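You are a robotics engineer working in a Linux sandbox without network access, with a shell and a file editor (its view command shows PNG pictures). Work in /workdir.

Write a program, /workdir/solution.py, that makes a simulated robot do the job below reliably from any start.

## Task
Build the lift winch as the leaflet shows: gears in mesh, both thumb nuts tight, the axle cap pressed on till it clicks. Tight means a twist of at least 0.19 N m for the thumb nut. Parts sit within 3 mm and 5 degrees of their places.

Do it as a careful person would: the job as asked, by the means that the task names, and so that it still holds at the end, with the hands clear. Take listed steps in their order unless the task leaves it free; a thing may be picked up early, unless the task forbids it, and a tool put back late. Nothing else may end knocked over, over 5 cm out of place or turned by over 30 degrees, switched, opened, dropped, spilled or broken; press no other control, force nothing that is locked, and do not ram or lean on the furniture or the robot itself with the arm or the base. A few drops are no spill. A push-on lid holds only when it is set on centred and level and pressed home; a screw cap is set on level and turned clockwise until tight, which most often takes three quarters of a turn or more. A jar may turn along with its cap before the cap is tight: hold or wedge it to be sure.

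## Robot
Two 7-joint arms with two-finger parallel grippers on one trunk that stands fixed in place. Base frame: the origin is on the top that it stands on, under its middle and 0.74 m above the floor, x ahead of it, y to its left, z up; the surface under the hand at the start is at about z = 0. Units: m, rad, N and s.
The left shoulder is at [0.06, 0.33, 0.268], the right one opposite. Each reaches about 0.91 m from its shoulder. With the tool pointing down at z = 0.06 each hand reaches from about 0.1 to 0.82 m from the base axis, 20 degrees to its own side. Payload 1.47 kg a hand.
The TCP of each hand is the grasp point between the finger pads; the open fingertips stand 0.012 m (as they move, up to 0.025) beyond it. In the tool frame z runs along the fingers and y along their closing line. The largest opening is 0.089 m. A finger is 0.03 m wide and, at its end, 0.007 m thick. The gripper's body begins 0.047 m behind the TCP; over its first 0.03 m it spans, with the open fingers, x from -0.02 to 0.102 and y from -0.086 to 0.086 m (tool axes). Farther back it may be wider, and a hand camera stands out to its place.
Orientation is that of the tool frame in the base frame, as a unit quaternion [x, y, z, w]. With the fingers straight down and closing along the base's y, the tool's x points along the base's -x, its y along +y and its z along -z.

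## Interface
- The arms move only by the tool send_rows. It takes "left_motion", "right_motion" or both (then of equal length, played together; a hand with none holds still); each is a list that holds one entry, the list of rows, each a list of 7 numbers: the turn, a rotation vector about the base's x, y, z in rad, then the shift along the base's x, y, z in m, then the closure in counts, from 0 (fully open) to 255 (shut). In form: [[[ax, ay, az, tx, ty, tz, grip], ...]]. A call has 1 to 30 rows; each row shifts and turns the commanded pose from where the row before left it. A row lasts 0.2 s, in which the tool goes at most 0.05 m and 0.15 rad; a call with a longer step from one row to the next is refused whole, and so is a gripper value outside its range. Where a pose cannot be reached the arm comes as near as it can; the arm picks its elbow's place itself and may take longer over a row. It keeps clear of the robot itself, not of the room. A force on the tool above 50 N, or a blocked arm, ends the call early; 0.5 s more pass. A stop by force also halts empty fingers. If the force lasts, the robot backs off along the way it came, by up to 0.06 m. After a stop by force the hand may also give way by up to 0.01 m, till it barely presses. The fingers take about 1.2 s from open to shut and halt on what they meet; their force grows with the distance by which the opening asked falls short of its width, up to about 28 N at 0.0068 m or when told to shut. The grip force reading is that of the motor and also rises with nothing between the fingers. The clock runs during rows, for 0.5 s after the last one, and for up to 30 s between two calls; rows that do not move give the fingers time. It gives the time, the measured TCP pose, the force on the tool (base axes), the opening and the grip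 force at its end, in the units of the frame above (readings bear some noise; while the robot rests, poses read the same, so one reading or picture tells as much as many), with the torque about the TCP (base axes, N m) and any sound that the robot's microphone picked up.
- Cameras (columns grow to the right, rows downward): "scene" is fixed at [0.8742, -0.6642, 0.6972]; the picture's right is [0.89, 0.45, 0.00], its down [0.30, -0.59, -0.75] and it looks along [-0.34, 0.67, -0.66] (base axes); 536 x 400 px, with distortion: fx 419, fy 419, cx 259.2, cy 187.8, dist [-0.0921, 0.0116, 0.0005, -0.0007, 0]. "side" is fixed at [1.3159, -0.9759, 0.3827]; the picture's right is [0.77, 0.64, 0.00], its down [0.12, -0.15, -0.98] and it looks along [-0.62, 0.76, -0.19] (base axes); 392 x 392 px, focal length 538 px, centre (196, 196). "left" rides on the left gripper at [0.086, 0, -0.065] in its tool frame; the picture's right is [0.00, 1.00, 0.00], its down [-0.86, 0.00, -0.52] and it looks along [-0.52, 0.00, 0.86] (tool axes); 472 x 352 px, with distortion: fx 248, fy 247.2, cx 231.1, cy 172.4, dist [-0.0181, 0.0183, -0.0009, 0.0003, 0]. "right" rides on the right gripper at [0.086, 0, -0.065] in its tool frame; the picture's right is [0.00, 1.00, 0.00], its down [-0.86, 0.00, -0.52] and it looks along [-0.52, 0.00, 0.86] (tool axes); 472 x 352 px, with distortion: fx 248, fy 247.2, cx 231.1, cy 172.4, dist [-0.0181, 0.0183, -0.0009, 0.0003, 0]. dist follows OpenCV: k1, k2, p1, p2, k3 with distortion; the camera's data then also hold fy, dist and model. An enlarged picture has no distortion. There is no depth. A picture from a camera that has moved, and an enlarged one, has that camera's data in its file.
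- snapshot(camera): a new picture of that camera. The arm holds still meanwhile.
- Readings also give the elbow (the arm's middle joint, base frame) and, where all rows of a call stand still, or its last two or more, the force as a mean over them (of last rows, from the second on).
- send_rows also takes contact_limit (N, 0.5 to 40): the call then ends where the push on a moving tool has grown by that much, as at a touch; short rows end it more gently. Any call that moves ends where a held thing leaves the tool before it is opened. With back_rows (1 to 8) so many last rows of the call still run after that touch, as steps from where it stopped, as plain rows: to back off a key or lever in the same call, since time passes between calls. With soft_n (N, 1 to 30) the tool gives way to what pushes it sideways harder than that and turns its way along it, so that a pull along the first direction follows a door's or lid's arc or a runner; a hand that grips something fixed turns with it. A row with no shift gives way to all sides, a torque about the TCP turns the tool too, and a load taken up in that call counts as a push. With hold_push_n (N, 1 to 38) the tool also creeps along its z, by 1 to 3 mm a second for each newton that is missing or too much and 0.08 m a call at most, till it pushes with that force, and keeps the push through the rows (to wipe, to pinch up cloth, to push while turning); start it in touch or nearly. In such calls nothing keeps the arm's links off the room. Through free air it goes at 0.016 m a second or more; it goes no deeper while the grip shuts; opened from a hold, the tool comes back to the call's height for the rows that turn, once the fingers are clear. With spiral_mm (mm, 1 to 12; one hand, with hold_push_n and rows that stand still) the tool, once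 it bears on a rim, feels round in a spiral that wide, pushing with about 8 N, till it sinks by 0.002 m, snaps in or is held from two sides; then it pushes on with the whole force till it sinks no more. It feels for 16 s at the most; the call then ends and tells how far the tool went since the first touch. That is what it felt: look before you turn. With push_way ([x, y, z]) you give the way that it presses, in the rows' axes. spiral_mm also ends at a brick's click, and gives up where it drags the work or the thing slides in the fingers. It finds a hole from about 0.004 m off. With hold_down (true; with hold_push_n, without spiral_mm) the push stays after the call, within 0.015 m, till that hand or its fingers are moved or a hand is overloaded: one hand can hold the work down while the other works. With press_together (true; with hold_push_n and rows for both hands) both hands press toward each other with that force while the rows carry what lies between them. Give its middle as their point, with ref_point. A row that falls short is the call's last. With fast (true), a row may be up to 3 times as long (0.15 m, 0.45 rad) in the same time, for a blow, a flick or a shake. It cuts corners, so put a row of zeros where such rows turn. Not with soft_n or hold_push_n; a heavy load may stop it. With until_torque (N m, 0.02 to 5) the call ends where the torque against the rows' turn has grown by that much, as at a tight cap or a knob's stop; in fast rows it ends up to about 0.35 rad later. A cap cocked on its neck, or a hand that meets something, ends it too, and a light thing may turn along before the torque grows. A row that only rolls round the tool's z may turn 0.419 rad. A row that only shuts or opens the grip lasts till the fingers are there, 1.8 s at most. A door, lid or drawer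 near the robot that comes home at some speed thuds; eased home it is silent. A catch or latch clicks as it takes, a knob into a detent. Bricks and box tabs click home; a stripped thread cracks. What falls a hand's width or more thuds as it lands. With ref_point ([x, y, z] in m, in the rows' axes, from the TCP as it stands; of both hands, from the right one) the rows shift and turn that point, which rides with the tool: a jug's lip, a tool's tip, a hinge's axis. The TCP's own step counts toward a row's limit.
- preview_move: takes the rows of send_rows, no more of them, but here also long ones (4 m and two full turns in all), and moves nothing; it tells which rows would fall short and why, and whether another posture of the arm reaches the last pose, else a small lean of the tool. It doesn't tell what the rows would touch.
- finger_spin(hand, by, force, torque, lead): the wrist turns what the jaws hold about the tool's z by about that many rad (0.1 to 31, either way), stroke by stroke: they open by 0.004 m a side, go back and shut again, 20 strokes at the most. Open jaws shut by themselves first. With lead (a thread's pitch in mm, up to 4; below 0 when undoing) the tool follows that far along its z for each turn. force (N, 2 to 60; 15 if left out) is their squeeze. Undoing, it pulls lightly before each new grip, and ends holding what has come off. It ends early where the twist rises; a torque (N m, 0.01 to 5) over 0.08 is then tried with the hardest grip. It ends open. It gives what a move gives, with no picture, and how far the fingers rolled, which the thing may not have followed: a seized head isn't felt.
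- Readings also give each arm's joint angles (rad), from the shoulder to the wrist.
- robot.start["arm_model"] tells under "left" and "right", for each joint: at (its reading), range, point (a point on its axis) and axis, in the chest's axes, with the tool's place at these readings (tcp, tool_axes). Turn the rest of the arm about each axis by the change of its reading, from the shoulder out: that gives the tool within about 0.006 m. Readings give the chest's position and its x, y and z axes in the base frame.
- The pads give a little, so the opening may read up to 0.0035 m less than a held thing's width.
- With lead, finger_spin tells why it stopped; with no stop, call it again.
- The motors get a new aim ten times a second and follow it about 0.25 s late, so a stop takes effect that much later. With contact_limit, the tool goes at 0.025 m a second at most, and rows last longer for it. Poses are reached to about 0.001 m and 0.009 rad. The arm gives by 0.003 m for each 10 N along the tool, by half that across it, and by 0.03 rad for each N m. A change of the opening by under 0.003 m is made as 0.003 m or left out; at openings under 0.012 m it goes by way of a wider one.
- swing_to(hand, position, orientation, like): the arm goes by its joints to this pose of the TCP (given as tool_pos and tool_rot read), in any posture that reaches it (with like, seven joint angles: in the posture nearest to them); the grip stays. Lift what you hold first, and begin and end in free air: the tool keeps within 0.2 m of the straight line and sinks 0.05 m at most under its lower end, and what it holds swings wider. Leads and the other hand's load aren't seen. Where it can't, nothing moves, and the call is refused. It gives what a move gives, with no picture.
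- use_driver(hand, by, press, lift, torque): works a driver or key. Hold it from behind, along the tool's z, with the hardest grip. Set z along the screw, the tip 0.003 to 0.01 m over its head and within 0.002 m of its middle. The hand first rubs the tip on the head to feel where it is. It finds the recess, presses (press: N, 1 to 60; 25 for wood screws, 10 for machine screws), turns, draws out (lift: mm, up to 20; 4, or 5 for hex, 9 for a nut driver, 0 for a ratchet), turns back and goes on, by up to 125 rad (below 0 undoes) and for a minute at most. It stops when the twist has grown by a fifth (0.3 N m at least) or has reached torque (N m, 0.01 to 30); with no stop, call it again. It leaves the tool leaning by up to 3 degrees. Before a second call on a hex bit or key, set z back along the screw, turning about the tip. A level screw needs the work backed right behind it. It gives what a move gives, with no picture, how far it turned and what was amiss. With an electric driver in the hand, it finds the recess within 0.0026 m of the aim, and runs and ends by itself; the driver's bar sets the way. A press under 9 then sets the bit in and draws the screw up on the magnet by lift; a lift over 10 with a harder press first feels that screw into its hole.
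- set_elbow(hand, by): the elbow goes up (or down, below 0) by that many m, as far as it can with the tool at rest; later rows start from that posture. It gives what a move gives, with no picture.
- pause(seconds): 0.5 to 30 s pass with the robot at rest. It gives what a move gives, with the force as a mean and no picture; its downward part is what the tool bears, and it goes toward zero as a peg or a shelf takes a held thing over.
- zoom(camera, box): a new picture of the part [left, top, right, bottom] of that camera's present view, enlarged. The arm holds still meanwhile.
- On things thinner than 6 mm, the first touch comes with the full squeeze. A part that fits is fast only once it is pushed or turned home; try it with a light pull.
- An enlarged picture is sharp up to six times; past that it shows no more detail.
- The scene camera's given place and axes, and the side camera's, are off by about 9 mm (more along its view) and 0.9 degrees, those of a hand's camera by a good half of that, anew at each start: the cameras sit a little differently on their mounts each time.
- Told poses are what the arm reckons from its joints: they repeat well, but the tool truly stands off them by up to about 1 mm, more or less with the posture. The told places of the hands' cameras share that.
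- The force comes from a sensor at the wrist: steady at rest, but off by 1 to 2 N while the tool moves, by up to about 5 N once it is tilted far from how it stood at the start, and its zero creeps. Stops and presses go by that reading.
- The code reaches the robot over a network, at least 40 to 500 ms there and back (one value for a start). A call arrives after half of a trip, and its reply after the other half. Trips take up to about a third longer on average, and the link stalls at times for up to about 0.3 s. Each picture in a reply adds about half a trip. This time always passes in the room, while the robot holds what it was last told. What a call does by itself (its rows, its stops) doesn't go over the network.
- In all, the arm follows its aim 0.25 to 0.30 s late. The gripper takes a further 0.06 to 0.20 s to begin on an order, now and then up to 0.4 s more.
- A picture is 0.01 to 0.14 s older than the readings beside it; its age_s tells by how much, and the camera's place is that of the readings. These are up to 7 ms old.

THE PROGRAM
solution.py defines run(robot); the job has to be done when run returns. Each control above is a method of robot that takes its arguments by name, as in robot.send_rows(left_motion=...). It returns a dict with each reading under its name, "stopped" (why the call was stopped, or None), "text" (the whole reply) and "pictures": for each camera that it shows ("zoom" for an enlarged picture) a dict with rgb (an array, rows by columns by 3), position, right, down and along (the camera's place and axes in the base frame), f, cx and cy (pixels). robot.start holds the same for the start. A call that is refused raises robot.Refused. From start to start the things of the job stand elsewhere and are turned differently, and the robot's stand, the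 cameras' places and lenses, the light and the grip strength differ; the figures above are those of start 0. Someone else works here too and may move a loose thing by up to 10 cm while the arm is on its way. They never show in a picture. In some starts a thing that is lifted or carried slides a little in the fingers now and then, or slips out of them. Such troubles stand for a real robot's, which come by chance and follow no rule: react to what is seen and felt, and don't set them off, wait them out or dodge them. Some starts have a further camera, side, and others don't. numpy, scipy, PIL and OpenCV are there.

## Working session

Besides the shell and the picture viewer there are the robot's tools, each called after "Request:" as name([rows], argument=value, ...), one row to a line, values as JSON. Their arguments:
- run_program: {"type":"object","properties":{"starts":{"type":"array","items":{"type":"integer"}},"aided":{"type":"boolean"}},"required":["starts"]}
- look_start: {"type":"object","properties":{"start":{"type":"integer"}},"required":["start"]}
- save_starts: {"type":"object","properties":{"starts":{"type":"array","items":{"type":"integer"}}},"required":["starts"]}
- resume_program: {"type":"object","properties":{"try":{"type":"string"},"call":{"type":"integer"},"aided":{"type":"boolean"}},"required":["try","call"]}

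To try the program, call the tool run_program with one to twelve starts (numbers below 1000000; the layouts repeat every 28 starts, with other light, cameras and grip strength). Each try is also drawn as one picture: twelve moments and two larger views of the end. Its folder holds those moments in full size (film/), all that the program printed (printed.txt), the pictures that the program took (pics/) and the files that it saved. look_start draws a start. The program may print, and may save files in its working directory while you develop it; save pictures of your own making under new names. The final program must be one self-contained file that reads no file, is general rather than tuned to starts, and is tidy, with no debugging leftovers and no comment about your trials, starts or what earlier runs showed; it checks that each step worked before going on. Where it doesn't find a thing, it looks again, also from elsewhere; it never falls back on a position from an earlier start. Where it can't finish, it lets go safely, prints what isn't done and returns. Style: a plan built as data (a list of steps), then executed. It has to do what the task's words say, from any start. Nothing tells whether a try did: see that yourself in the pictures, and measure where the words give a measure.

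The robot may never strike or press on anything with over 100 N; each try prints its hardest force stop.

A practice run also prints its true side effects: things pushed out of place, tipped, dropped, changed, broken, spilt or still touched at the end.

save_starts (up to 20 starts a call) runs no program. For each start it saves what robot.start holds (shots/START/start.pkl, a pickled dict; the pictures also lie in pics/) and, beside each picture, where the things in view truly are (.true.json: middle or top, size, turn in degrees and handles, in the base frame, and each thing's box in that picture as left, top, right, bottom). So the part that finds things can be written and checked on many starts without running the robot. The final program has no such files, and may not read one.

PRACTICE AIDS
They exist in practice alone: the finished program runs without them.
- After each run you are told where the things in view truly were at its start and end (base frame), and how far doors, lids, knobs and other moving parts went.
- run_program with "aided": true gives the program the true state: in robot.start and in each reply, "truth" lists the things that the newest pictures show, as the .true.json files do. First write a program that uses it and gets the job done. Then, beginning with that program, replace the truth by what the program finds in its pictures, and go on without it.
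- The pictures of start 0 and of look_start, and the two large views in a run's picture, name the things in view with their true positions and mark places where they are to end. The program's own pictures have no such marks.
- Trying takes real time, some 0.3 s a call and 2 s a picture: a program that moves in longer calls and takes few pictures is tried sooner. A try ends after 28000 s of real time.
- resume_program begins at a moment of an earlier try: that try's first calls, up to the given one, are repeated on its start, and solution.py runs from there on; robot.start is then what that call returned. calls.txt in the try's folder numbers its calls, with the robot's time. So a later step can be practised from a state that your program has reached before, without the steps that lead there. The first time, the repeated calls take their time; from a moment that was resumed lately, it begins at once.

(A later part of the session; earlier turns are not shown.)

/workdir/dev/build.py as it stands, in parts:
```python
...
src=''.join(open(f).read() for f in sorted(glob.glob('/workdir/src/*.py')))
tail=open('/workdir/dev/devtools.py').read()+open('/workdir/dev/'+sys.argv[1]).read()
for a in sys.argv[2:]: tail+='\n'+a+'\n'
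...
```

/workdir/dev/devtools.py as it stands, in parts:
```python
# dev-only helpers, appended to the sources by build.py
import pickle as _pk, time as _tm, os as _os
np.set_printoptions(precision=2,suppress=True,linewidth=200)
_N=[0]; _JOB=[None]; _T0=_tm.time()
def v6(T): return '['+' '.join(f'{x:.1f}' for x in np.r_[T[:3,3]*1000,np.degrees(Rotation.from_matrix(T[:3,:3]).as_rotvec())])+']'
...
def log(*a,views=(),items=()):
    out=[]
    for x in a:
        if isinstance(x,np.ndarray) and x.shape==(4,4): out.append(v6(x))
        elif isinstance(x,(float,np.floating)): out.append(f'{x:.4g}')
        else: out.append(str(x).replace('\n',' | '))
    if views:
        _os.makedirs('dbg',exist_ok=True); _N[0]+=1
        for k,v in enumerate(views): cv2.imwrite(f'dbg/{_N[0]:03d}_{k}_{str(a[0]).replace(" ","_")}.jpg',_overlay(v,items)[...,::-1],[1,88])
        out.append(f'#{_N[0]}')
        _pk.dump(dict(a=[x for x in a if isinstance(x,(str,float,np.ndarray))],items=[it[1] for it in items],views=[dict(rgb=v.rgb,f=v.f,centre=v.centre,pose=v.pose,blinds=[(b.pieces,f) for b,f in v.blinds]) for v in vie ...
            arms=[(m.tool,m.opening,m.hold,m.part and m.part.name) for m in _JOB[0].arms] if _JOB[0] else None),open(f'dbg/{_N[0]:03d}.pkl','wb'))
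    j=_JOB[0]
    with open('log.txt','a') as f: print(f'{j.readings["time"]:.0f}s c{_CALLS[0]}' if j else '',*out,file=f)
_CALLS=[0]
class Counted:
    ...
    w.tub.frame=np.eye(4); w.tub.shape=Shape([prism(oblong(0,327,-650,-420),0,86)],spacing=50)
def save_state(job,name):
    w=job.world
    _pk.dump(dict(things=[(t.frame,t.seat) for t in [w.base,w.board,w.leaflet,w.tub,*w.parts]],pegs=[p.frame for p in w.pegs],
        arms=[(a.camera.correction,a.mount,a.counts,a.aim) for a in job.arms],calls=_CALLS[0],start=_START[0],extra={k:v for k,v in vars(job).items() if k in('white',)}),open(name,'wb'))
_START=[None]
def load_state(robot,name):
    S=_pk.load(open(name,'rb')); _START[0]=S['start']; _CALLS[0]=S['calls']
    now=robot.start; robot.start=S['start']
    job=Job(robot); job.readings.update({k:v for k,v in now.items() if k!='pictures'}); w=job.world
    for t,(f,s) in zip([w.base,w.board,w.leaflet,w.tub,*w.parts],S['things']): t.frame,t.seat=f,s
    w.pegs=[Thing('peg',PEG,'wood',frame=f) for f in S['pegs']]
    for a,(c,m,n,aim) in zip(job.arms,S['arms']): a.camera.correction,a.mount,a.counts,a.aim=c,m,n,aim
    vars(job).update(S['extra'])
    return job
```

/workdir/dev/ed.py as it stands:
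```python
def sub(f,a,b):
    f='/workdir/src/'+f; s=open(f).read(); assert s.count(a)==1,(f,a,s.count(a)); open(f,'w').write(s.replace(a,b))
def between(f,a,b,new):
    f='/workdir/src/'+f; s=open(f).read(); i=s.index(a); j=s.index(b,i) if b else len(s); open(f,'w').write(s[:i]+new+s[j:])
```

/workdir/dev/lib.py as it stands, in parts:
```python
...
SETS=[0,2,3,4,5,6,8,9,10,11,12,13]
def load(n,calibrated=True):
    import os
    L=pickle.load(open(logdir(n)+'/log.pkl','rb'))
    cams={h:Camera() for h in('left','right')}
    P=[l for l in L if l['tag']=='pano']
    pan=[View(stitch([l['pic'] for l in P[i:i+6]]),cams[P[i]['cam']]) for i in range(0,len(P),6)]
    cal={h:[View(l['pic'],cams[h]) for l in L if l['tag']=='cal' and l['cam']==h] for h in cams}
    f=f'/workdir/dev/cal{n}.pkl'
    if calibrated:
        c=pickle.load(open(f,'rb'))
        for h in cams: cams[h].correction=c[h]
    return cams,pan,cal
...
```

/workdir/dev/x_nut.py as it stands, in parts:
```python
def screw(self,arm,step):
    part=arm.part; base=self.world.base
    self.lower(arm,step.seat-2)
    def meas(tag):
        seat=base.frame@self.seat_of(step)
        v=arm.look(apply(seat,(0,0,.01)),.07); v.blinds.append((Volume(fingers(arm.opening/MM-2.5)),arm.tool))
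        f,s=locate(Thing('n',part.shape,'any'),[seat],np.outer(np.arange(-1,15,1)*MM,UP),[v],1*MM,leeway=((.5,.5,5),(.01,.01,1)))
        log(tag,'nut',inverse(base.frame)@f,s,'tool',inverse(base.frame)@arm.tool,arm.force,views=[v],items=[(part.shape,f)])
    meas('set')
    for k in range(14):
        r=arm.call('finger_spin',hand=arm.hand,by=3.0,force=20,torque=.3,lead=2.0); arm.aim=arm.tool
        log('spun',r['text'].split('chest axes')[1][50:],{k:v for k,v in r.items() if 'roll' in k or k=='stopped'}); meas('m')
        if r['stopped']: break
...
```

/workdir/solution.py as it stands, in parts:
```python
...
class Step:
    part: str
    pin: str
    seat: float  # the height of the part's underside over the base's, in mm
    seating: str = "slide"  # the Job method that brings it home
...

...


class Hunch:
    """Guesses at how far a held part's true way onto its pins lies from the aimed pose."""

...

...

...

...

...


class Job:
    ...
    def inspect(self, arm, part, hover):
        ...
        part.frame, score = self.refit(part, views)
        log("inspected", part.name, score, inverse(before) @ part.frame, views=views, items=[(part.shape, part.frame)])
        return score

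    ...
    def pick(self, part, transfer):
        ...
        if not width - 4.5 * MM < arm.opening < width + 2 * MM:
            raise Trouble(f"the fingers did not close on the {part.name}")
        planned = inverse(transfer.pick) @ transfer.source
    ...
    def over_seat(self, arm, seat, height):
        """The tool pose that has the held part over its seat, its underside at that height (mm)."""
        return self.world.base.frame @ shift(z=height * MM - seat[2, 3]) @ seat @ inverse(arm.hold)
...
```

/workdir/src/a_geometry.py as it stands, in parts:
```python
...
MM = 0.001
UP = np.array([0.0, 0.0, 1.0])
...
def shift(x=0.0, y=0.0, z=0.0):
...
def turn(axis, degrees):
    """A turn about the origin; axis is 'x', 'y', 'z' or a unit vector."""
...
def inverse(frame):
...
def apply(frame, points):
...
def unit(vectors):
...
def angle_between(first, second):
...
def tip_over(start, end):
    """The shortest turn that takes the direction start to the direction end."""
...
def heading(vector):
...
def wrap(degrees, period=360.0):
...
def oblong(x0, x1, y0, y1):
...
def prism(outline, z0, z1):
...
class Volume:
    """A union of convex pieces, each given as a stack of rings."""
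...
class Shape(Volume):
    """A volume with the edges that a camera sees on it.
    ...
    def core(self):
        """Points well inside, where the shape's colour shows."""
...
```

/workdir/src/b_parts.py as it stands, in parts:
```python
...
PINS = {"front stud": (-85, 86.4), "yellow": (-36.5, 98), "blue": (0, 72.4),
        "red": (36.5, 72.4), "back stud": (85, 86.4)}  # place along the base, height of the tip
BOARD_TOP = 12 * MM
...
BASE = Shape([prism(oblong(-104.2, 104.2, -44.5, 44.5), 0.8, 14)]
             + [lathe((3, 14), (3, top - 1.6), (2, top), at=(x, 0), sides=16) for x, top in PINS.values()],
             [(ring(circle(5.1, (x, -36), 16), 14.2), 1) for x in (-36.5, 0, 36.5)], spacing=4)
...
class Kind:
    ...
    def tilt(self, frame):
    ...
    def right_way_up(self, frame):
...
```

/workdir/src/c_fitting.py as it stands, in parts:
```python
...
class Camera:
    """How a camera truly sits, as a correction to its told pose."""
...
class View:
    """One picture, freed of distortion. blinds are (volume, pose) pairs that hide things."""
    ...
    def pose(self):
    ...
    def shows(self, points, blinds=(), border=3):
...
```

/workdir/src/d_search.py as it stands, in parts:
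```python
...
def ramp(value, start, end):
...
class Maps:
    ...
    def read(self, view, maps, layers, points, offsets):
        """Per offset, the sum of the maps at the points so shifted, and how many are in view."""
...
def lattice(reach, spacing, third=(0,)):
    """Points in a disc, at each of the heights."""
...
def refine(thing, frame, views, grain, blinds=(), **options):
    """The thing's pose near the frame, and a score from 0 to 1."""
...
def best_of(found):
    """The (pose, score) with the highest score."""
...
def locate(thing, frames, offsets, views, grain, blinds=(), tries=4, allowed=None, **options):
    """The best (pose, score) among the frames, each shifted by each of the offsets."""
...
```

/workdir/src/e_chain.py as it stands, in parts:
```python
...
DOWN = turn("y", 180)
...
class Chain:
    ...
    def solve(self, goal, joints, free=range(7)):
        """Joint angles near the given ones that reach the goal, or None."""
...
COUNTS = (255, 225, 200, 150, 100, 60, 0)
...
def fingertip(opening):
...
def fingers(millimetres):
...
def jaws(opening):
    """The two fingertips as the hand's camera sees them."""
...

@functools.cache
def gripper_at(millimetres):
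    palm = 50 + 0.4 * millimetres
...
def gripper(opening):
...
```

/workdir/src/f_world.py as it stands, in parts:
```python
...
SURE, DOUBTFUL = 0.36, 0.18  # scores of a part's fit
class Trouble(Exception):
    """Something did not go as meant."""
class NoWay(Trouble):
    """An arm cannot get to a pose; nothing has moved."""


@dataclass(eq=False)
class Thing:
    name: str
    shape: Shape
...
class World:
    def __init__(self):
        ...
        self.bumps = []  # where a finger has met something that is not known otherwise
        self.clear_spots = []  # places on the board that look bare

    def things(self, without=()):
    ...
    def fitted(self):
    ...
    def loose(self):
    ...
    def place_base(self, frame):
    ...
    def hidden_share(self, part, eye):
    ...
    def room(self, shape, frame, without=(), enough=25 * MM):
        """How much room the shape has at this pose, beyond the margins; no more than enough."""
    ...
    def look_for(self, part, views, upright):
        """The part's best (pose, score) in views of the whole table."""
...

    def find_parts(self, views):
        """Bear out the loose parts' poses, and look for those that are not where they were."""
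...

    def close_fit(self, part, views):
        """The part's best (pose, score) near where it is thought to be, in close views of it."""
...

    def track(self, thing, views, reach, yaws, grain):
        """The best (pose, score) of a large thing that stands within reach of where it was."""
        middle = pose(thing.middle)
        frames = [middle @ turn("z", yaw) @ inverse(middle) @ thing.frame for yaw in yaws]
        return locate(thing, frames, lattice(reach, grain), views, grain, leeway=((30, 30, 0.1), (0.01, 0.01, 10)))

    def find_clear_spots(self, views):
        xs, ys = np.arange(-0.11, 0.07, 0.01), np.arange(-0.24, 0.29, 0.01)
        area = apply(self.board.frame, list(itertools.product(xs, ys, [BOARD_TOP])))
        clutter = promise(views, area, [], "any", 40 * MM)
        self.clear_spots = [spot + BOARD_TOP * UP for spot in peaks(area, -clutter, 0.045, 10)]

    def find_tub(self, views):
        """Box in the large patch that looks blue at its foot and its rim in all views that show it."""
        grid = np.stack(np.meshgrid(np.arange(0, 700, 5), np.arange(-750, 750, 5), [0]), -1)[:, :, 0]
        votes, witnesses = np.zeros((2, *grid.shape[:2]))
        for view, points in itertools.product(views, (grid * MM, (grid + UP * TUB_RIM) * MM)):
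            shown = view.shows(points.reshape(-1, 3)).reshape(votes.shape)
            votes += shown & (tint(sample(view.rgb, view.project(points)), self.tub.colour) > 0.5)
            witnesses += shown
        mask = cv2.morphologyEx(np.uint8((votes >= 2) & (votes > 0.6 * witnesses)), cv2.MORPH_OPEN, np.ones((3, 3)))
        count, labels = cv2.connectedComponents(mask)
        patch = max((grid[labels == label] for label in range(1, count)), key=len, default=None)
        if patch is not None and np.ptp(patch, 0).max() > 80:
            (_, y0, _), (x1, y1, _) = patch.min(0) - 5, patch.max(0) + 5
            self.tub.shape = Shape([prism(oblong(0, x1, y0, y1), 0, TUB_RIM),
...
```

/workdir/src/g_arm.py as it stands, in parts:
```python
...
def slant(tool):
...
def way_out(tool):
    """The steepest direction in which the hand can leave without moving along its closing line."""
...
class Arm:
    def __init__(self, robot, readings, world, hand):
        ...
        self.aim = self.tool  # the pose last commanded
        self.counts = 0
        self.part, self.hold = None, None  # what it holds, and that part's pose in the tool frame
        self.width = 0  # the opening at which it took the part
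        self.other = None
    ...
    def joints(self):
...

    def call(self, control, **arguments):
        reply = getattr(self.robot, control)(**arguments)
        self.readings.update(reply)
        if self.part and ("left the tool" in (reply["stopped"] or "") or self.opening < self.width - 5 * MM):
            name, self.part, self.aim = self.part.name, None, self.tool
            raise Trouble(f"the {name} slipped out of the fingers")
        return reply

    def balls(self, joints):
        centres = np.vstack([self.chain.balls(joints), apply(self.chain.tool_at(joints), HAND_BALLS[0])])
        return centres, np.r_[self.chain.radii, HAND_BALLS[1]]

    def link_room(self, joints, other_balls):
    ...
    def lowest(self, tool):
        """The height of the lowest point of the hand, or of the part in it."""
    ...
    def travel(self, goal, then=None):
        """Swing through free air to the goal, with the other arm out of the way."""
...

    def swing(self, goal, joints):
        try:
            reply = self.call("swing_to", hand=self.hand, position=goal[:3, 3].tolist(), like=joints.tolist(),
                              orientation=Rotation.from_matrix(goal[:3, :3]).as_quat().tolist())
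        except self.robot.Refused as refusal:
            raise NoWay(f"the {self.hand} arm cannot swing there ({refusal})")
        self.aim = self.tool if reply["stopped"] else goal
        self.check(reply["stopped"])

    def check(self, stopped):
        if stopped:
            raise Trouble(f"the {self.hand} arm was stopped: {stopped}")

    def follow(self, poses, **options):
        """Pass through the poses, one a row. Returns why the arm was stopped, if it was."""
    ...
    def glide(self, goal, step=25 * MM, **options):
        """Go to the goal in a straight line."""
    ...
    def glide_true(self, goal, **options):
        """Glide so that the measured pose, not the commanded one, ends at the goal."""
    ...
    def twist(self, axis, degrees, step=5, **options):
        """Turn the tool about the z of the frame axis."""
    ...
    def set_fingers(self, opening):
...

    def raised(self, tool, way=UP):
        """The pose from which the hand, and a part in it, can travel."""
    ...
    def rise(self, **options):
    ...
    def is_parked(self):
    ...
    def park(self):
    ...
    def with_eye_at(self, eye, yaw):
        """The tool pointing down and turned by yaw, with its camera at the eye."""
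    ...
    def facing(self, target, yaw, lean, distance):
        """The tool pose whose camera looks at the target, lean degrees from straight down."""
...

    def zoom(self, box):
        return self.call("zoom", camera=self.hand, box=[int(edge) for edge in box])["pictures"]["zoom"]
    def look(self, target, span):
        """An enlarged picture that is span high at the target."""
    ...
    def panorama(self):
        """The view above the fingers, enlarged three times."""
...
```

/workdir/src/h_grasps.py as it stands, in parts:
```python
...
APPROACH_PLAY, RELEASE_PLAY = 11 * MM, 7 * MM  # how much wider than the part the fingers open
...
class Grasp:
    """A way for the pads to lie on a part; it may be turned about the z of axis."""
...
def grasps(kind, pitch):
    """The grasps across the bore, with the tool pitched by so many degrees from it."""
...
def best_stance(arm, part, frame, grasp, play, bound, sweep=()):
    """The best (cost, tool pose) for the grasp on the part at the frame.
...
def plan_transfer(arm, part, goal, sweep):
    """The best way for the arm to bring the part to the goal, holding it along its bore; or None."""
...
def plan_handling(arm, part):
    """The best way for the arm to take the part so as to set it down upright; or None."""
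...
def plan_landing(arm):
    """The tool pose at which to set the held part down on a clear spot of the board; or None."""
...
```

```bash
cd /workdir/dev && grep -hE " (base|base after|calibrated) " ../runs/01[7-9]*/log.txt ../runs/02*/log.txt | awk '{print $4,$5,$6}' | cut -c1-12 | tr '\n' ';'; echo; python - <<'E'
from ed import *
between('g_arm.py','    def call(self','    def balls','''    def call(self, control, **arguments):
        try:
            reply = getattr(self.robot, control)(**arguments)
        except self.robot.Refused as refusal:
            raise NoWay(f"{control} was refused: {refusal}")
        self.readings.update(reply)
        if self.part and ("left the tool" in (reply["stopped"] or "") or self.opening < 7 * MM):
            name, self.part, self.aim, self.world.stale = self.part.name, None, self.tool, True
            raise Trouble(f"the {name} slipped out of the fingers")
        return reply

''')
between('g_arm.py','    def swing(self','    def check','''    def swing(self, goal, joints):
        stopped = self.call("swing_to", hand=self.hand, position=goal[:3, 3].tolist(), like=joints.tolist(),
                            orientation=Rotation.from_matrix(goal[:3, :3]).as_quat().tolist())["stopped"]
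        self.aim = self.tool if stopped else goal
        self.check(stopped)

''')
sub('g_arm.py','''        if stopped:
            raise Trouble(f"the {self.hand} arm was stopped''','''        if stopped:
            self.world.stale = True
            raise Trouble(f"the {self.hand} arm was stopped''')
sub('g_arm.py','  # the opening at which it took the part','  # of the part that it last closed on')
sub('g_arm.py','''    def zoom(self, box):''','''    def snapshot(self, camera):
        return self.call("snapshot", camera=camera)["pictures"][camera]

    def whole_view(self):
        return View(self.snapshot(self.hand), self.camera, self.blinds())

    def zoom(self, box):''')
sub('f_world.py','''        self.clear_spots = []''','''        self.stale = False  # whether things may have moved since the table was last looked over
        self.clear_spots = []''')
sub('f_world.py','''    """An arm cannot get to a pose; nothing has moved."""
''','''    """An arm cannot get to a pose; nothing has moved."""


class Hopeless(Trouble):
    """Trying again would not help."""
''')
between('f_world.py','    def find_parts','    def close_fit','''    def find_parts(self, views, parts, least):
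        """Bear out the parts' poses, and look for those that are not where they were."""
        for part in parts:
            if part.frame is not None:
                frame, score = refine(part, part.frame, views, 3 * MM, self.blinds([part]), leeway=(8, 15))
                log("kept", part.name, score, inverse(part.frame) @ frame)
                part.frame = frame if score > 0.8 * SURE else None
        for upright, needed in ((True, SURE), (False, least)):
            for part in parts:
                if part.frame is None:
                    frame, score = self.look_for(part, views, upright)
                    log("search", part.name, upright, score, frame)
                    part.frame = part.kind.right_way_up(frame) if score > needed else None

''')
between('f_world.py','    def track','    def find_clear_spots','''    def track(self, thing, views, reach, yaws, grain):
        """The best (pose, score) of a large thing that stands within reach of where it was."""
        middle = pose(thing.middle)
        frames = [middle @ turn("z", yaw) @ inverse(middle) @ thing.frame for yaw in yaws]
        return locate(thing, frames, lattice(reach, grain), views, grain, self.blinds([thing]),
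                      leeway=((30, 30, 0.1), (0.01, 0.01, 10)))

    def find_fixtures(self, views):
        """Bear out the poses of the base, the board and the leaflet, or find where they have gone."""
        for thing in (self.base, self.board, self.leaflet):
            frame, score = self.track(thing, views, 10 * MM, (0,), 5 * MM)
            log("fixture", thing.name, score, inverse(thing.frame) @ frame)
            if score < 0.3:
                moved, moved_score = self.track(thing, views, 0.12, range(0, 360, 5), 7 * MM)
                log("fixture far", thing.name, moved_score, inverse(thing.frame) @ moved)
                frame = moved if moved_score > 1.5 * score else frame
            if thing is not self.base:
                thing.frame = frame
                continue
            self.place_base(frame)
            free, _ = fit(BASE, frame, views, (5, 3, 1.5, 0.7), self.blinds([thing]))
            if np.abs(apply(free, BASE.corners) - apply(frame, BASE.corners)).max() > 3 * MM:
                self.place_base(free)

''')
E
cat > ../src/j_job.py <<'E'


# --------------------------------------------------------------------------------------
# Looking
# --------------------------------------------------------------------------------------

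# Where the left camera looks the table over from, against the board, with the hand's yaw.
STATIONS = (
    (((-0.255, 0.19, 0.45), 5), ((-0.045, 0.39, 0.42), -90), ((0.155, 0.17, 0.44), 180)),
    (((-0.17, 0.33, 0.37), -40), ((0.08, 0.28, 0.37), -135), ((-0.08, 0.2, 0.42), 90),
     ((-0.03, 0.06, 0.42), 140), ((-0.14, 0.04, 0.37), 30)),
)
CALIBRATION_VIEWS = ((250, 31, 0.27), (180, 20, 0.27), (90, 31, 0.27), (20, 45, 0.29), (20, 12, 0.27),
                     (135, 31, 0.28), (300, 31, 0.28), (55, 25, 0.28), (215, 25, 0.3))  # yaw, lean, distance


class Eyes:
    """Keeps the world up to date with the arms' cameras."""

    def __init__(self, world, arms):
        self.world, self.arms = world, arms

    def first_look(self):
        """Find the large things, moving nothing but the wrists."""
        world, near = self.world, []
        scene = [View(self.arms[0].snapshot("scene"), Camera())]
        for arm in self.arms:
            near.append(arm.whole_view())
            way = -np.sign(arm.joints[6] * arm.chain.axes[6] @ arm.chain.tool[:3, 2])
            arm.check(arm.twist(arm.aim, 180 * way, step=15))
            near.append(arm.whole_view())
        for thing, ahead in ((world.board, 0.5), (world.leaflet, 0.3)):
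            thing.frame = shift(ahead)
            thing.frame, score = world.track(thing, scene, 0.25, range(-36, 37, 3), 12 * MM)
            log("scene", thing.name, score, thing.frame)
            frame, score = world.track(thing, near, 0.03, (-3, 0, 3), 6 * MM)
            log("near", thing.name, score, frame, views=near, items=[(thing.shape, frame)])
            thing.frame = frame if score > 0.15 else thing.frame
        for views in (scene, near):
            found = []
            for along in (-0.2, 0, 0.2):
                world.base.frame = world.board.frame @ shift(0, along, BOARD_TOP)
                found.append(world.track(world.base, views, 0.16, range(0, 360, 6), 6 * MM))
            world.base.frame = best_of(found)[0]
            world.base.frame, score = world.track(world.base, near, 0.03, (0, 180), 5 * MM)
            log("near base", score, world.base.frame)
            if score > 0.2:
                return
        raise Trouble("the base is not in sight")

    def calibrate(self, arm):
        """Find how the hand's camera sits, from views of the base and of the hand's own fingers."""
        base, views, anchors = self.world.base, [], []
        arm.set_fingers(40 * MM)
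        for yaw, lean, distance in CALIBRATION_VIEWS:
            try:
                arm.travel(arm.facing(base.middle, arm.side * yaw, lean, distance))
            except NoWay:
                log("no calibration view", yaw, lean)
                continue
            views.append(arm.look(base.middle, 0.2))
            if len(views) in (2, 3):
                view = arm.look(apply(arm.tool, (0, 0, 5 * MM)), 0.06)
                view.blinds = []
                anchors.append((jaws(arm.opening), arm.tool, view))
            if len(views) == 5:
                break
        if len(views) < 4:
            raise Trouble(f"the {arm.hand} camera cannot get round the base")
        frame, _ = fit(BASE, base.frame, views, (14, 10, 7, 5, 3, 1.5, 0.7), camera=arm.camera)
        frame, _ = best_of(fit(BASE, frame @ turn("z", yaw), views) for yaw in (0, 180))
        frame, _ = fit(BASE, frame, views, (4, 3, 2, 1, 0.6), camera=arm.camera, anchors=anchors)
        scores = [fit(BASE, frame, [view], (0.6,), leeway=(0.01, 0.01))[1] for view in views]
        log("calibrated", arm.hand, np.array(scores), frame, arm.camera.correction, [round(fit(*a[:2], [a[2]], (0.6,), leeway=(0.01, 0.01))[1], 2) for a in anchors])
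        if min(scores) < 0.25:
            arm.camera.correction = np.eye(4)
            base.frame, _ = self.world.track(base, [arm.whole_view()], 0.12, range(0, 360, 5), 6 * MM)
            raise Trouble(f"the {arm.hand} camera's views of the base do not agree")
        base.frame = frame

    def survey(self):
        """Look the table over; from further places too, if a part does not turn up."""
        world, views = self.world, []
        parts = [part for part in world.loose() if all(arm.part is not part for arm in self.arms)]
        for stations, least in zip(STATIONS, (0.75 * SURE, DOUBTFUL)):
            for arm in sorted(self.arms, key=Arm.is_parked):
                for (x, y, z), yaw in stations:
                    try:
                        arm.travel(arm.with_eye_at(apply(world.board.frame, (x, arm.side * y, z)), yaw))
                    except NoWay:
                        log("no station", arm.hand, x, y)
                        continue
                    views.append(arm.panorama())
            world.find_fixtures(views)
            if world.tub.frame is None:
                world.find_tub(views)
            world.find_clear_spots(views)
            world.find_parts(views, parts, least)
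            log("surveyed", views=views, items=[(thing.shape, thing.frame) for thing in world.things()])
            missing = [part for part in parts if part.frame is None]
            for part in missing:
                part.not_at.clear()
            if not missing:
                break
        world.stale = False

    def close_views(self, arm, part):
        """Views of the part, each from another side than the ones before."""
        yaws, taken = list(range(10, 360, 30)), []

        def awkwardness(yaw):
            eye = (arm.facing(part.middle, yaw, 35, 0.24) @ arm.mount)[:3, 3]
            likeness = sum(ramp(abs(wrap(yaw - other)), 95, 20) for other in taken)
            return (abs(wrap(yaw - heading(-arm.tool[:3, 0]))) / 200 + 2 * likeness
                    + 4 * self.world.hidden_share(part, eye))

        while yaws:
            yaw = min(yaws, key=awkwardness)
            yaws.remove(yaw)
            for lean, distance in ((35, 0.24), (45, 0.29), (25, 0.28)):
                try:
                    arm.travel(arm.facing(part.middle, yaw, lean, distance))
                except NoWay:
                    continue
                taken.append(yaw)
                yield arm.look(part.middle, 0.07 + 1.3 * part.shape.radius)
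                break

    def inspect(self, part):
        """Look closely at a part that is not fitted yet, and fix its pose. Returns the arm that looked."""
        frame, score = None, 0.0
        for arm in sorted(self.arms, key=lambda arm: 0.06 * arm.is_parked() - arm.side * part.middle[1]):
            views = []
            for view in self.close_views(arm, part):
                views.append(view)
                if len(views) >= 2:
                    frame, score = self.world.close_fit(part, views)
                    if len(views) == 4 or score > SURE and (len(views) == 3 or part.kind.tilt(frame) < 30):
                        break
            if len(views) >= 2:
                break
        log("inspected", part.name, arm.hand, score, frame, part.frame, views=views, items=[(part.shape, frame)])
        if score < DOUBTFUL + 0.04:
            part.not_at.append(apply(part.frame, part.shape.core.mean(0)))
            part.frame, self.world.stale = None, True
            raise Trouble(f"the {part.name} is not where it was seen")
        part.frame = frame
        return arm

    def last_look(self, arm, part):
        """How the part stands against its known pose, seen from just above it."""
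        view = arm.look(part.middle, 0.04 + 2 * part.shape.radius)
        plain = Thing(part.name, part.shape, "any")
        frame, score = refine(plain, part.frame, [view], 2 * MM, self.world.blinds([part]), leeway=((2, 2, 0.2), 0.01))
        log("last look", score, inverse(part.frame) @ frame, views=[view], items=[(part.shape, frame)])
        if score < 0.16 and view.shows(apply(frame, part.shape.core), self.world.blinds([part])).mean() > 0.5:
            raise Trouble(f"the {part.name} is no longer under the hand")
        return frame @ inverse(part.frame) if score > 0.3 else np.eye(4)

    def sight_held_part(self, arm):
        """Fix the held part's pose in the hand; it may have slid or turned between the pads."""
        part, tool = Thing(arm.part.name, arm.part.shape, "any"), arm.tool
        frame = tool @ arm.hold
        view = arm.look(apply(frame, part.shape.middle / 2), 0.045 + 2 * part.shape.radius)
        view.blinds.append((Volume(fingers(arm.opening / MM - 2.5)), tool @ shift(z=-2.2 * MM)))
        held, score = refine(part, frame, [view], 2 * MM, leeway=((3, 1, 1), (0.05, 3, 5)), axes=tool[:3, :3])
        middle = pose(apply(frame, part.shape.middle))
        frames = [middle @ turn(tool[:3, 1], pitch) @ inverse(middle) @ frame for pitch in range(-40, 41, 10)]
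        offsets = lattice(20 * MM, 1.5 * MM)[:, (0, 2, 1)] @ tool[:3, :3].T
        slid, slid_score = locate(part, frames, offsets, [view], 1.5 * MM, tries=6,
                                  leeway=((8, 1, 8), (0.05, 10, 5)), axes=tool[:3, :3])
        log("in hand", score, inverse(tool) @ held @ inverse(arm.hold), slid_score, inverse(tool) @ slid @ inverse(arm.hold), views=[view], items=[(part.shape, held), (part.shape, slid)])
        moved = np.linalg.norm((slid - frame)[:3, 3]) / (30 * MM) + angle_between(slid[:3, 2], frame[:3, 2]) / 45
        arm.hold = inverse(tool) @ (slid if slid_score > (1.3 + 0.5 * moved ** 2) * score else held)

    def sight_base(self, arm):
        """Fix the base's pose as this hand sees it from here."""
        base = self.world.base
        view = arm.look(base.middle, 0.16)
        blinds = self.world.blinds([base]) + ([(arm.part.shape.bulk, arm.tool @ arm.hold)] if arm.part else [])
        frame, score = fit(BASE, base.frame, [view], (4, 2, 1, 0.6), blinds, ((10, 10, 1), (0.01, 0.01, 5)))
        log("base", score, inverse(base.frame) @ frame, views=[view], items=[(BASE, frame, blinds)])
        if score < 0.22:
            self.world.stale = True
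            raise Trouble("the base is not where it was")
        self.world.place_base(frame)

    def gauge(self, arm, part, seat):
        """The pose on the base of a part that is somewhere up its pin from the seat, and a score."""
        base = self.world.base.frame
        view = arm.look(apply(base @ seat, part.shape.middle), 0.05 + 2 * part.shape.radius)
        frames = [base @ seat @ turn("z", roll) for roll in np.arange(0, part.kind.period % 360 or 1, 10)]
        blinds = self.world.blinds([part]) + ([(arm.part.shape.bulk, arm.tool @ arm.hold)] if arm.part else [])
        frame, score = locate(Thing(part.name, part.shape, "any"), frames, np.outer(range(-2, 25), base[:3, 2] * MM),
                              [view], 1.2 * MM, blinds, tries=5, leeway=((0.3, 0.3, 3), (0.01, 0.01, 10)))
        log("gauged", part.name, score, inverse(base) @ frame, views=[view], items=[(part.shape, frame, blinds)])
        return inverse(base) @ frame, score


# --------------------------------------------------------------------------------------
# Handling the parts
# --------------------------------------------------------------------------------------

@dataclass
class Step:
    action: str  # the Job method that does it
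    subject: str
    pins: tuple = ()
    seat: float = 0  # the height of the part's underside over the base's when the step is done, in mm
    meets: float = 0  # the height at which the part has to find its way, if not the pin's tip
    holes: tuple = (0,)  # the places along the part that have to find it
    wiggle: tuple = ()  # the turns to try in order, where teeth or a square have to match
    pointing: float = 0  # its turn against the base
    square_of: str = ""  # the part on whose square it goes

    def __str__(self):
        return f"{self.action.replace('_', ' ')}: {self.subject}" + f" ({', '.join(self.pins)})" * bool(self.pins)

    @property
    def top(self):
        return max(PINS[pin][1] for pin in self.pins)

    @property
    def place(self):
        """The part's pose on the base."""
        return shift(np.mean([PINS[pin][0] for pin in self.pins]) * MM, 0, self.seat * MM) @ turn("z", self.pointing)

    def is_met_by(self, kind, frame):
        """Whether a part at this pose on the base is in its place."""
        off = inverse(self.place) @ frame
        turned = kind.period == 360 and abs(heading(off[:3, 0])) > 4
        return np.abs(off[:3, 3]).max() < 3 * MM and angle_between(off[:3, 2], UP) < 8 and not turned


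class Hunch:
    """Guesses at how far a held part's true way onto its pins lies from the aimed pose."""

    CAPTURE = 1.15 * MM

    def __init__(self, aimed, tool, holes):
        random = np.random.default_rng(0)
        spin = np.degrees(0.45 / max(holes)) if len(holes) > 1 else 0
        errors = random.standard_t(4, (900, 3)) * (1.1 * MM, 0.7 * MM, spin)
        errors[0] = 0
        level = tip_over(tool[:3, 2], -UP)[:3, :3] @ tool[:3, :3]
        centre = pose(aimed[:3, 3])
        self.changes = [pose(level @ (x, y, 0)) @ centre @ turn("z", yaw) @ inverse(centre) for x, y, yaw in errors]
        self.holes = np.outer(holes, (MM, 0, 0))
        self.places = np.array([apply(change @ aimed, self.holes)[:, :2] for change in self.changes])
        self.weights = np.ones(len(errors))

    def enters(self, places):
        off = np.linalg.norm(self.places - places, axis=2).max(1)
        return 1 / (1 + (off / self.CAPTURE) ** 6)

    def best(self):
        return self.changes[np.argmax([self.enters(places) @ self.weights for places in self.places])]

    def missed(self, frame):
        self.weights *= 1 - 0.92 * self.enters(apply(frame, self.holes)[:, :2])


class Job:
    ATTEMPTS = 10

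    def __init__(self, robot):
        self.world, self.readings = World(), dict(robot.start)
        self.arms = [Arm(robot, self.readings, self.world, hand) for hand in ("right", "left")]
        self.arms[0].other, self.arms[1].other = self.arms[1], self.arms[0]
        self.eyes = Eyes(self.world, self.arms)

    def carry_out(self, step):
        """Do the step, again after any trouble. Returns whether it worked."""
        for attempt in range(self.ATTEMPTS):
            try:
                if attempt:
                    self.recover()
                getattr(self, step.action)(step)
                self.world.bumps.clear()
                return True
            except Trouble as trouble:
                print(f"{step}: {trouble}")
                log("TROUBLE", trouble)
                if isinstance(trouble, Hopeless):
                    break
        return False

    def recover(self, look=True):
        """Get both hands empty and up, and the world up to date."""
        for arm in self.arms:
            if not arm.part and arm.counts == COUNTS[0]:
                arm.set_fingers(arm.width + RELEASE_PLAY)
            try:
                arm.rise(contact_limit=12)
            except Trouble:
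                if not arm.part:
                    raise
                self.let_go(arm)
        if look and self.world.stale:
            self.eyes.survey()
        for arm in self.arms:
            if arm.part:
                self.set_down(arm)

    def withdraw(self):
        """Let go of anything still held and take the hands away from the work."""
        for _ in range(3):
            try:
                self.recover(look=False)
                for arm in self.arms:
                    arm.park()
                return
            except Trouble as trouble:
                print(f"withdrawing: {trouble}")

    # The steps of the plan

    def find(self, _):
        self.eyes.first_look()

    def calibrate(self, step):
        self.eyes.calibrate(next(arm for arm in self.arms if arm.hand in step.subject))

    def survey(self, _):
        self.eyes.survey()

    def fit(self, step):
        """Bring the part onto its pins and down to its seat."""
        world, part = self.world, self.choose(step)
        for _ in range(5):
            arm = self.eyes.inspect(part)
            if step.is_met_by(part.kind, inverse(world.base.frame) @ part.frame):
                return self.book(part, step, inverse(world.base.frame) @ part.frame)
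            sweep = step.wiggle + (45, 22, -22, -45) * bool(step.square_of)
            transfer = self.plan(arm, lambda each: plan_transfer(each, part, world.base.frame @ step.place, sweep))
            if transfer:
                break
            self.relocate(arm, part)
        else:
            raise Trouble(f"the {part.name} cannot be brought into a pose to take it from")
        arm, seat = transfer.arm, inverse(world.base.frame) @ transfer.goal
        self.pick(part, transfer)
        self.thread(arm, step, seat)
        felt = self.bring_home(arm, step)
        if felt and step.square_of:
            arm.twist(arm.aim @ arm.hold, wrap(step.pointing - heading(self.held_pose(arm)[:3, 0])), until_torque=0.2)
        reached = self.held_pose(arm)
        log("reached", felt, reached)
        self.let_go(arm)
        part.frame = world.base.frame @ step.place @ turn("z", heading(reached[:3, 0]) - step.pointing)
        self.eyes.sight_base(arm)
        seen, score = self.eyes.gauge(arm, part, inverse(world.base.frame) @ part.frame)
        if not (felt and score > 0.25 and step.is_met_by(part.kind, seen)):
            part.frame = world.base.frame @ seen
            self.eyes.inspect(part)
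            seen = inverse(world.base.frame) @ part.frame
            if not step.is_met_by(part.kind, seen):
                raise Trouble(f"the {part.name} has not gone home")
        self.book(part, step, seen)

    def tighten(self, step):
        """Spin the nut down its stud till the twist rises."""
        nut = self.fitted_at(step)
        centred = [grasp for grasp in grasps(nut.kind, 0) if abs(grasp.tool[0, 3]) < 0.1 * MM]
        arm, stance = self.go_over(nut, step, min(centred, key=lambda grasp: grasp.cost), (60, 30, -30, -60))
        nut.seat = self.eyes.gauge(arm, nut, step.place)[0]
        height = max(step.seat, nut.seat[2, 3] / MM)
        for _ in range(6):
            lift = shift(z=max(0, height - step.seat) * MM)
            arm.check(arm.glide_true(self.world.base.frame @ lift @ stance, contact_limit=5))
            stopped = arm.call("finger_spin", hand=arm.hand, by=31, force=20, torque=0.28, lead=1.0)["stopped"]
            arm.aim = arm.tool
            height = step.seat + (inverse(self.world.base.frame) @ arm.tool - stance)[2, 3] / MM
            log("spun", stopped, height, self.readings.get("fingers rolled"), arm.force, inverse(self.world.base.frame @ stance) @ arm.tool)
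            if stopped:
                break
        arm.set_fingers(arm.width + APPROACH_PLAY)
        arm.rise()
        self.eyes.sight_base(arm)
        seen, _ = self.eyes.gauge(arm, nut, step.place)
        if "torque" not in (stopped or "") or not step.is_met_by(nut.kind, seen):
            raise Trouble(f"the nut is not tight on the plate ({stopped})")
        self.book(nut, step, seen)

    def press(self, step):
        """Press the cap home with the shut fingers' tips."""
        cap = self.fitted_at(step)
        tips = shift(z=cap.kind.height * MM) @ DOWN @ shift(z=-fingertip(0))
        arm, stance = self.go_over(cap, step, Grasp(np.eye(4), tips, 0, tuple(range(0, 360, 15)), 0))
        arm.set_fingers(0)
        arm.glide_true(self.world.base.frame @ stance, contact_limit=3)
        log("on cap", inverse(self.world.base.frame @ stance) @ arm.tool, arm.force)
        arm.follow([arm.aim] * 20, hold_push_n=38)
        clicked = "click" in self.readings["text"]
        log("pressed", inverse(self.world.base.frame @ stance) @ arm.tool, arm.force, self.readings["text"][-300:])
        arm.rise()
        arm.set_fingers(50 * MM)
        self.eyes.sight_base(arm)
        seen, _ = self.eyes.gauge(arm, cap, step.place)
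        if not clicked and seen[2, 3] > (step.seat + 1) * MM:
            raise Trouble("the cap has not clicked")
        self.book(cap, step, seen)

    # Their parts

    def choose(self, step):
        """The loose part to use for the step."""
        parts = [part for part in self.world.loose() if part.name == step.subject]
        if all(part.frame is None for part in parts):
            self.eyes.survey()
        parts = [part for part in parts if part.frame is not None]
        if not parts:
            raise Hopeless(f"the {step.subject} is nowhere to be seen")
        place = (self.world.base.frame @ step.place)[:3, 3]
        return min(parts, key=lambda part: np.linalg.norm(part.middle - place))

    def fitted_at(self, step):
        return min((part for part in self.world.fitted() if part.name == step.subject),
                   key=lambda part: np.linalg.norm((part.seat - step.place)[:3, 3]))

    def book(self, part, step, seen):
        part.seat = step.place @ turn("z", heading(seen[:3, 0]) - step.pointing)
        self.world.place_base(self.world.base.frame)

    def plan(self, arm, planner):
        """The planner's result for this arm, or for the other one if that is clearly better."""
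        first = planner(arm)
        second = planner(arm.other) if first is None or first.cost > 2 else None
        return second if second and (first is None or second.cost < first.cost - 1) else first

    def relocate(self, arm, part):
        """Stand the part up on a clear spot, or else clear away what keeps the hand from it."""
        transfer = self.plan(arm, lambda each: plan_handling(each, part))
        if transfer is None and self.world.bumps:
            return self.world.bumps.clear()
        if transfer is None:
            others = [other for other in self.world.loose() if other is not part and other.frame is not None]
            other = min(others, key=lambda other: np.linalg.norm(other.middle - part.middle), default=None)
            if other and np.linalg.norm(other.middle - part.middle) < other.shape.radius + 0.08:
                part, arm = other, self.eyes.inspect(other)
                transfer = self.plan(arm, lambda each: plan_handling(each, part))
        if transfer is None:
            raise Hopeless(f"the hands cannot get at the {part.name}")
        self.pick(part, transfer)
        self.set_down(transfer.arm)

    def pick(self, part, transfer):
        arm, tool, width = transfer.arm, transfer.pick, transfer.grasp.width
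        log("plan", part.name, arm.hand, transfer.cost, width, transfer.grasp.tool, tool, transfer.goal)
        way, planned = way_out(tool), inverse(tool) @ part.frame
        arm.set_fingers(width + APPROACH_PLAY)
        arm.travel(arm.raised(tool, way), tool)
        over = apply(part.frame, part.shape.corners)[:, 2].max() + 25 * MM - arm.lowest(tool)
        arm.check(arm.glide(pose(way * min(over, arm.lowest(arm.aim) - arm.lowest(tool)) / way[2]) @ tool, contact_limit=6))
        change = self.eyes.last_look(arm, part)
        part.frame, tool = change @ part.frame, change @ tool
        for rest in (6 * MM, 0):
            if arm.glide_true(pose(way * rest) @ tool, contact_limit=4):
                if (arm.tool - tool)[:3, 3] @ way > 2.5 * MM:
                    self.world.bumps.append(Thing("bump", under_fingers(arm.opening), "any", frame=arm.tool))
                    arm.check("a finger met something")
                arm.glide(pose(way * 0.7 * MM) @ arm.aim)
                break
        hold = inverse(arm.tool) @ part.frame
        hold[:3, :3], hold[1, 3] = planned[:3, :3], planned[1, 3]
        arm.width = width
        arm.set_fingers(0)
        log("gripped", part.name, arm.opening, width, inverse(tool) @ arm.tool, arm.force)
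        if not width - 4.5 * MM < arm.opening < width + 2 * MM:
            arm.set_fingers(width + APPROACH_PLAY)
            raise Trouble(f"the fingers did not close on the {part.name}")
        arm.part, arm.hold, part.frame, part.not_at = part, hold, None, []
        arm.check(arm.glide(pose(way * 25 * MM) @ arm.aim, contact_limit=12))
        arm.rise()

    def set_down(self, arm):
        self.eyes.sight_held_part(arm)
        tool = plan_landing(arm)
        if tool is None:
            raise Trouble(f"there is no place to set the {arm.part.name} down")
        log("landing", tool, tool @ arm.hold)
        self.world.clear_spots.sort(key=lambda spot: np.linalg.norm((spot - (tool @ arm.hold)[:3, 3])[:2]) < 0.03)
        arm.travel(arm.raised(tool, way_out(tool)), tool)
        arm.glide_true(pose(-way_out(tool) * 8 * MM) @ tool, contact_limit=3)
        log("landed", inverse(tool) @ arm.tool, arm.force)
        self.let_go(arm)

    def let_go(self, arm):
        arm.part.frame, arm.part = arm.tool @ arm.hold, None
        arm.set_fingers(arm.width + RELEASE_PLAY + MM)
        arm.rise()

    def go_over(self, part, step, grasp, sweep=()):
        """Bring a hand over a part on the base. Returns the arm and its stance against the base."""
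        goal, options = self.world.base.frame @ step.place, []
        for arm in self.arms:
            cost, tool = best_stance(arm, part, goal, grasp, APPROACH_PLAY, np.inf, sweep)
            options.append((cost + 0.5 * arm.is_parked(), arm, tool))
        _, arm, tool = min(options, key=lambda option: option[0])
        if tool is None:
            raise Hopeless(f"the hands cannot get at the {part.name}")
        stance, arm.width = inverse(self.world.base.frame) @ tool, grasp.width
        arm.set_fingers(max(grasp.width + APPROACH_PLAY, 30 * MM))
        arm.travel(shift(z=12 * MM) @ arm.raised(tool), tool)
        self.eyes.sight_base(arm)
        return arm, stance

    def held_pose(self, arm):
        """The held part's pose against the base."""
        return inverse(self.world.base.frame) @ arm.tool @ arm.hold

    def height(self, arm):
        return self.held_pose(arm)[2, 3] / MM

    def over_seat(self, arm, seat, height):
        """The tool pose that has the held part over its seat, its underside at that height (mm)."""
        return self.world.base.frame @ shift(z=height * MM - seat[2, 3]) @ seat @ inverse(arm.hold)

    def lift(self, arm, by, **options):
        """Move the held part along its pin, by so many mm."""
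        return arm.glide(pose(self.world.base.frame[:3, 2] * by * MM) @ arm.aim, **options)

    def thread(self, arm, step, seat):
        """Hold the part over its pins and feel for its way onto them."""
        arm.travel(arm.raised(self.over_seat(arm, seat, step.top + 16)), self.over_seat(arm, seat, step.seat))
        arm.glide(self.over_seat(arm, seat, step.top + 16), contact_limit=4)
        self.eyes.sight_held_part(arm)
        self.eyes.sight_base(arm)
        if step.square_of:
            shaft = next(part for part in self.world.fitted() if part.name == step.square_of)
            shaft.seat, _ = self.eyes.gauge(arm, shaft, shaft.seat)
            seat = seat @ turn("z", wrap(heading(shaft.seat[:3, 0]) - step.pointing, 90))
        final = self.over_seat(arm, seat, step.seat)
        if (slant(final) > 25 or arm.chain.solve(final, arm.joints) is None
                or self.world.room(gripper(arm.width + RELEASE_PLAY / 2), final) < -1.5 * MM):
            raise Trouble(f"the {arm.part.name} has slid too far in the fingers")
        meets = step.meets or step.top
        entry = min(8, 0.6 * (meets - step.seat))
        arm.glide_true(self.over_seat(arm, seat, step.top + 8), contact_limit=3)
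        hunch = Hunch(self.over_seat(arm, seat, meets) @ arm.hold, arm.tool, step.holes)
        for touch in range(14):
            change = hunch.best()
            if not arm.glide_true(change @ self.over_seat(arm, seat, meets + 3), contact_limit=4):
                arm.glide_true(change @ self.over_seat(arm, seat, meets - entry - 3), contact_limit=5)
            log("touch", inverse(seat) @ inverse(self.world.base.frame) @ change @ self.world.base.frame @ seat, inverse(seat) @ self.held_pose(arm), self.height(arm), arm.force)
            early = self.height(arm) - meets + 0.5
            if early < -entry:
                return
            hunch.missed(arm.tool @ arm.hold)
            self.lift(arm, 3)
            if touch == 0 and 2.5 < abs(early) < 9:
                arm.correct_depth(early * MM)
                hunch = Hunch(self.over_seat(arm, seat, meets) @ arm.hold, arm.tool, step.holes)
        raise Trouble(f"the {arm.part.name} does not find its pin")

    def bring_home(self, arm, step):
        """Slide the threaded part down, turning it where it is held up. Returns whether it got there."""
        for degrees in np.diff((0, 0, *step.wiggle)):
            if degrees:
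                self.lift(arm, 3)
                arm.twist(arm.aim @ arm.hold, degrees)
            for limit in (6, 9, 12):
                self.lift(arm, step.seat - 5 - self.height(arm), contact_limit=limit)
                log("lowered", degrees, limit, self.held_pose(arm), arm.force)
                if self.height(arm) < step.seat + 3.5:
                    return True
                sideways = (arm.force - arm.idle_force) * (1, 1, 0)
                if np.linalg.norm(sideways) > 1.2:
                    arm.glide(pose(sideways * 0.2 * MM + unit(sideways) * 0.3 * MM) @ arm.aim)
                elif step.wiggle:
                    break
        return False
E
cat > ../src/k_plan.py <<'E'


# --------------------------------------------------------------------------------------
# The plan, in the leaflet's order
# --------------------------------------------------------------------------------------

PLAN = [
    Step("find", "board, leaflet and base"),
    Step("calibrate", "left camera"),
    Step("calibrate", "right camera"),
    Step("survey", "parts"),
    Step("fit", "double gear", ("blue",), 14),
    Step("fit", "brass collar", ("red",), 14),
    Step("fit", "drive pinion", ("yellow",), 14, wiggle=(15, -8, 8)),
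    Step("fit", "drum gear", ("red",), 26, wiggle=(7.5, -4, 4)),
    Step("fit", "string drum", ("red",), 36, meets=64, wiggle=(15, 30, 45, 37, 22, 7, -7, -15, -22, -30, -37)),
    Step("fit", "white spacer", ("blue",), 36),
    Step("fit", "black pillar", ("front stud",), 14),
    Step("fit", "black pillar", ("back stud",), 14),
    Step("fit", "top plate", tuple(PINS), 65, meets=86.4, holes=(-85, 85)),
    Step("fit", "thumb nut", ("front stud",), 79.6),
    Step("tighten", "thumb nut", ("front stud",), 73),
    Step("fit", "thumb nut", ("back stud",), 79.6),
    Step("tighten", "thumb nut", ("back stud",), 73),
    Step("fit", "winch crank", ("yellow",), 75, meets=87, holes=(-7, 7), pointing=-90, square_of="drive pinion"),
    Step("fit", "axle cap", ("yellow",), 92),
    Step("press", "axle cap", ("yellow",), 87),
]


def run(robot):
    job = Job(robot)
    left_to_do = list(itertools.dropwhile(job.carry_out, PLAN))
    job.withdraw()
    print("Not done: " + "; ".join(map(str, left_to_do)) if left_to_do else "The winch is built.")
E
python - <<'E'
from ed import *
sub('e_chain.py','''@functools.cache
def gripper_at''','''def under_fingers(opening):
    inner, tip = opening / MM / 2, fingertip(opening) / MM
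    piece = prism(oblong(-15, 15, inner, inner + 7), tip, tip + 10)
    return Shape([piece, apply(turn("z", 180), piece)])


@functools.cache
def gripper_at''')
sub('g_arm.py','''        self.aim = self.tool if stopped else goal
''','''        self.aim, self.idle_force = self.tool if stopped else goal, self.force
''')
sub('g_arm.py','''        self.counts = 0
''','''        self.counts = 0
        self.idle_force = self.force  # as it last read in free air
''')
sub('g_arm.py','''    def raised(''','''    def correct_depth(self, error):
        """The held part is lower by error than it looked, so farther along the line of sight."""
        sight = self.hold[:3, 3] - (self.mount @ self.camera.correction)[:3, 3]
        self.hold = pose(sight * error / -(self.tool[:3, :3] @ sight)[2]) @ self.hold

    def raised(''')
E
cat > run_dev.py <<'E'
RESUME=None; LAST=99
def run(robot):
    robot=Counted(robot)
    if RESUME:
        job=load_state(robot,f'/workdir/runs/{RESUME[0]}/state{RESUME[1]}.pkl'); first=RESUME[1]
    else:
        _START[0]=dict(robot.start); job=Job(robot); first=0
    _JOB[0]=job
    for k,step in enumerate(PLAN):
        if k<first or k>LAST: continue
        save_state(job,f'state{k}.pkl'); log('=====',k,step)
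        if not job.carry_out(step): print('Not done from',k,step); break
    else: print('done')
    save_state(job,'state99.pkl')
    job.withdraw()
    import resource
    print('real',round(_tm.time()-_T0),'MB',resource.getrusage(0).ru_maxrss//1000)
E
python - <<'E'
s=open('devtools.py').read()
i=s.index('def save_state')
s=s[:i]+'''def save_state(job,name):
    w=job.world
    _pk.dump(dict(things=[(t.frame,t.seat) for t in [w.base,w.board,w.leaflet,w.tub,*w.parts]],tub=w.tub.shape and w.tub.shape.pieces,spots=w.clear_spots,
        arms=[(a.camera.correction,a.mount,a.counts,a.aim,a.width) for a in job.arms],calls=_CALLS[0],start=_START[0],readings={k:v for k,v in job.readings.items() if k!='pictures'}),open(name,'wb'))
_START=[None]
def load_state(robot,name):
    S=_pk.load(open(name,'rb')); _START[0]=S['start']; _CALLS[0]=S['calls']
    now=robot.start; robot.start=S['start']
    job=Job(robot); job.readings.update(S['readings']); w=job.world
    for t,(f,s) in zip([w.base,w.board,w.leaflet,w.tub,*w.parts],S['things']): t.frame,t.seat=f,s
    w.tub.shape=S['tub'] and Shape(S['tub'],spacing=50); w.clear_spots=S['spots']
    for a,(c,m,n,aim,wd) in zip(job.arms,S['arms']): a.camera.correction,a.mount,a.counts,a.aim,a.width=c,m,n,aim,wd
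    return job
'''
s=s.replace("views=[dict(rgb=v.rgb,","views=[dict(rgb=cv2.imencode('.jpg',v.rgb,[1,97])[1],")
open('devtools.py','w').write(s)
s=open('lib.py').read()
s=s.replace("import pickle\n","import pickle\ndef log(*a,**k): pass\n",1)
open('lib.py','w').write(s)
E
python build.py run_dev.py && df -h /workdir | tail -1; du -sh /workdir/runs
```

```text
left 5 0.635;right 5 0.57;0.5978 [0.9 ;after 0.5345;0.5608 [-0.8;after 0.5209;0.6607 [0.9 ;after 0.5152;0.5922 [0.3 ;after 0.5443;0.5374 [0.4 ;after 0.5471;0.5389 [0.4 ;after 0.5487;0.5057 [-3.1;after 0.5473;0.5877 [3.0 ;after 0.5186;0.4691 [0.4 ;after 0.5267;0.4754 [0.8 ;0.4311 [-1.2;after 0.5162;0.725 [-1.2 ;0.721 [-1.1 ;after 0.6696;
/dev/vda        252G  2.2G   79G   3% /
794M	/workdir/runs
```

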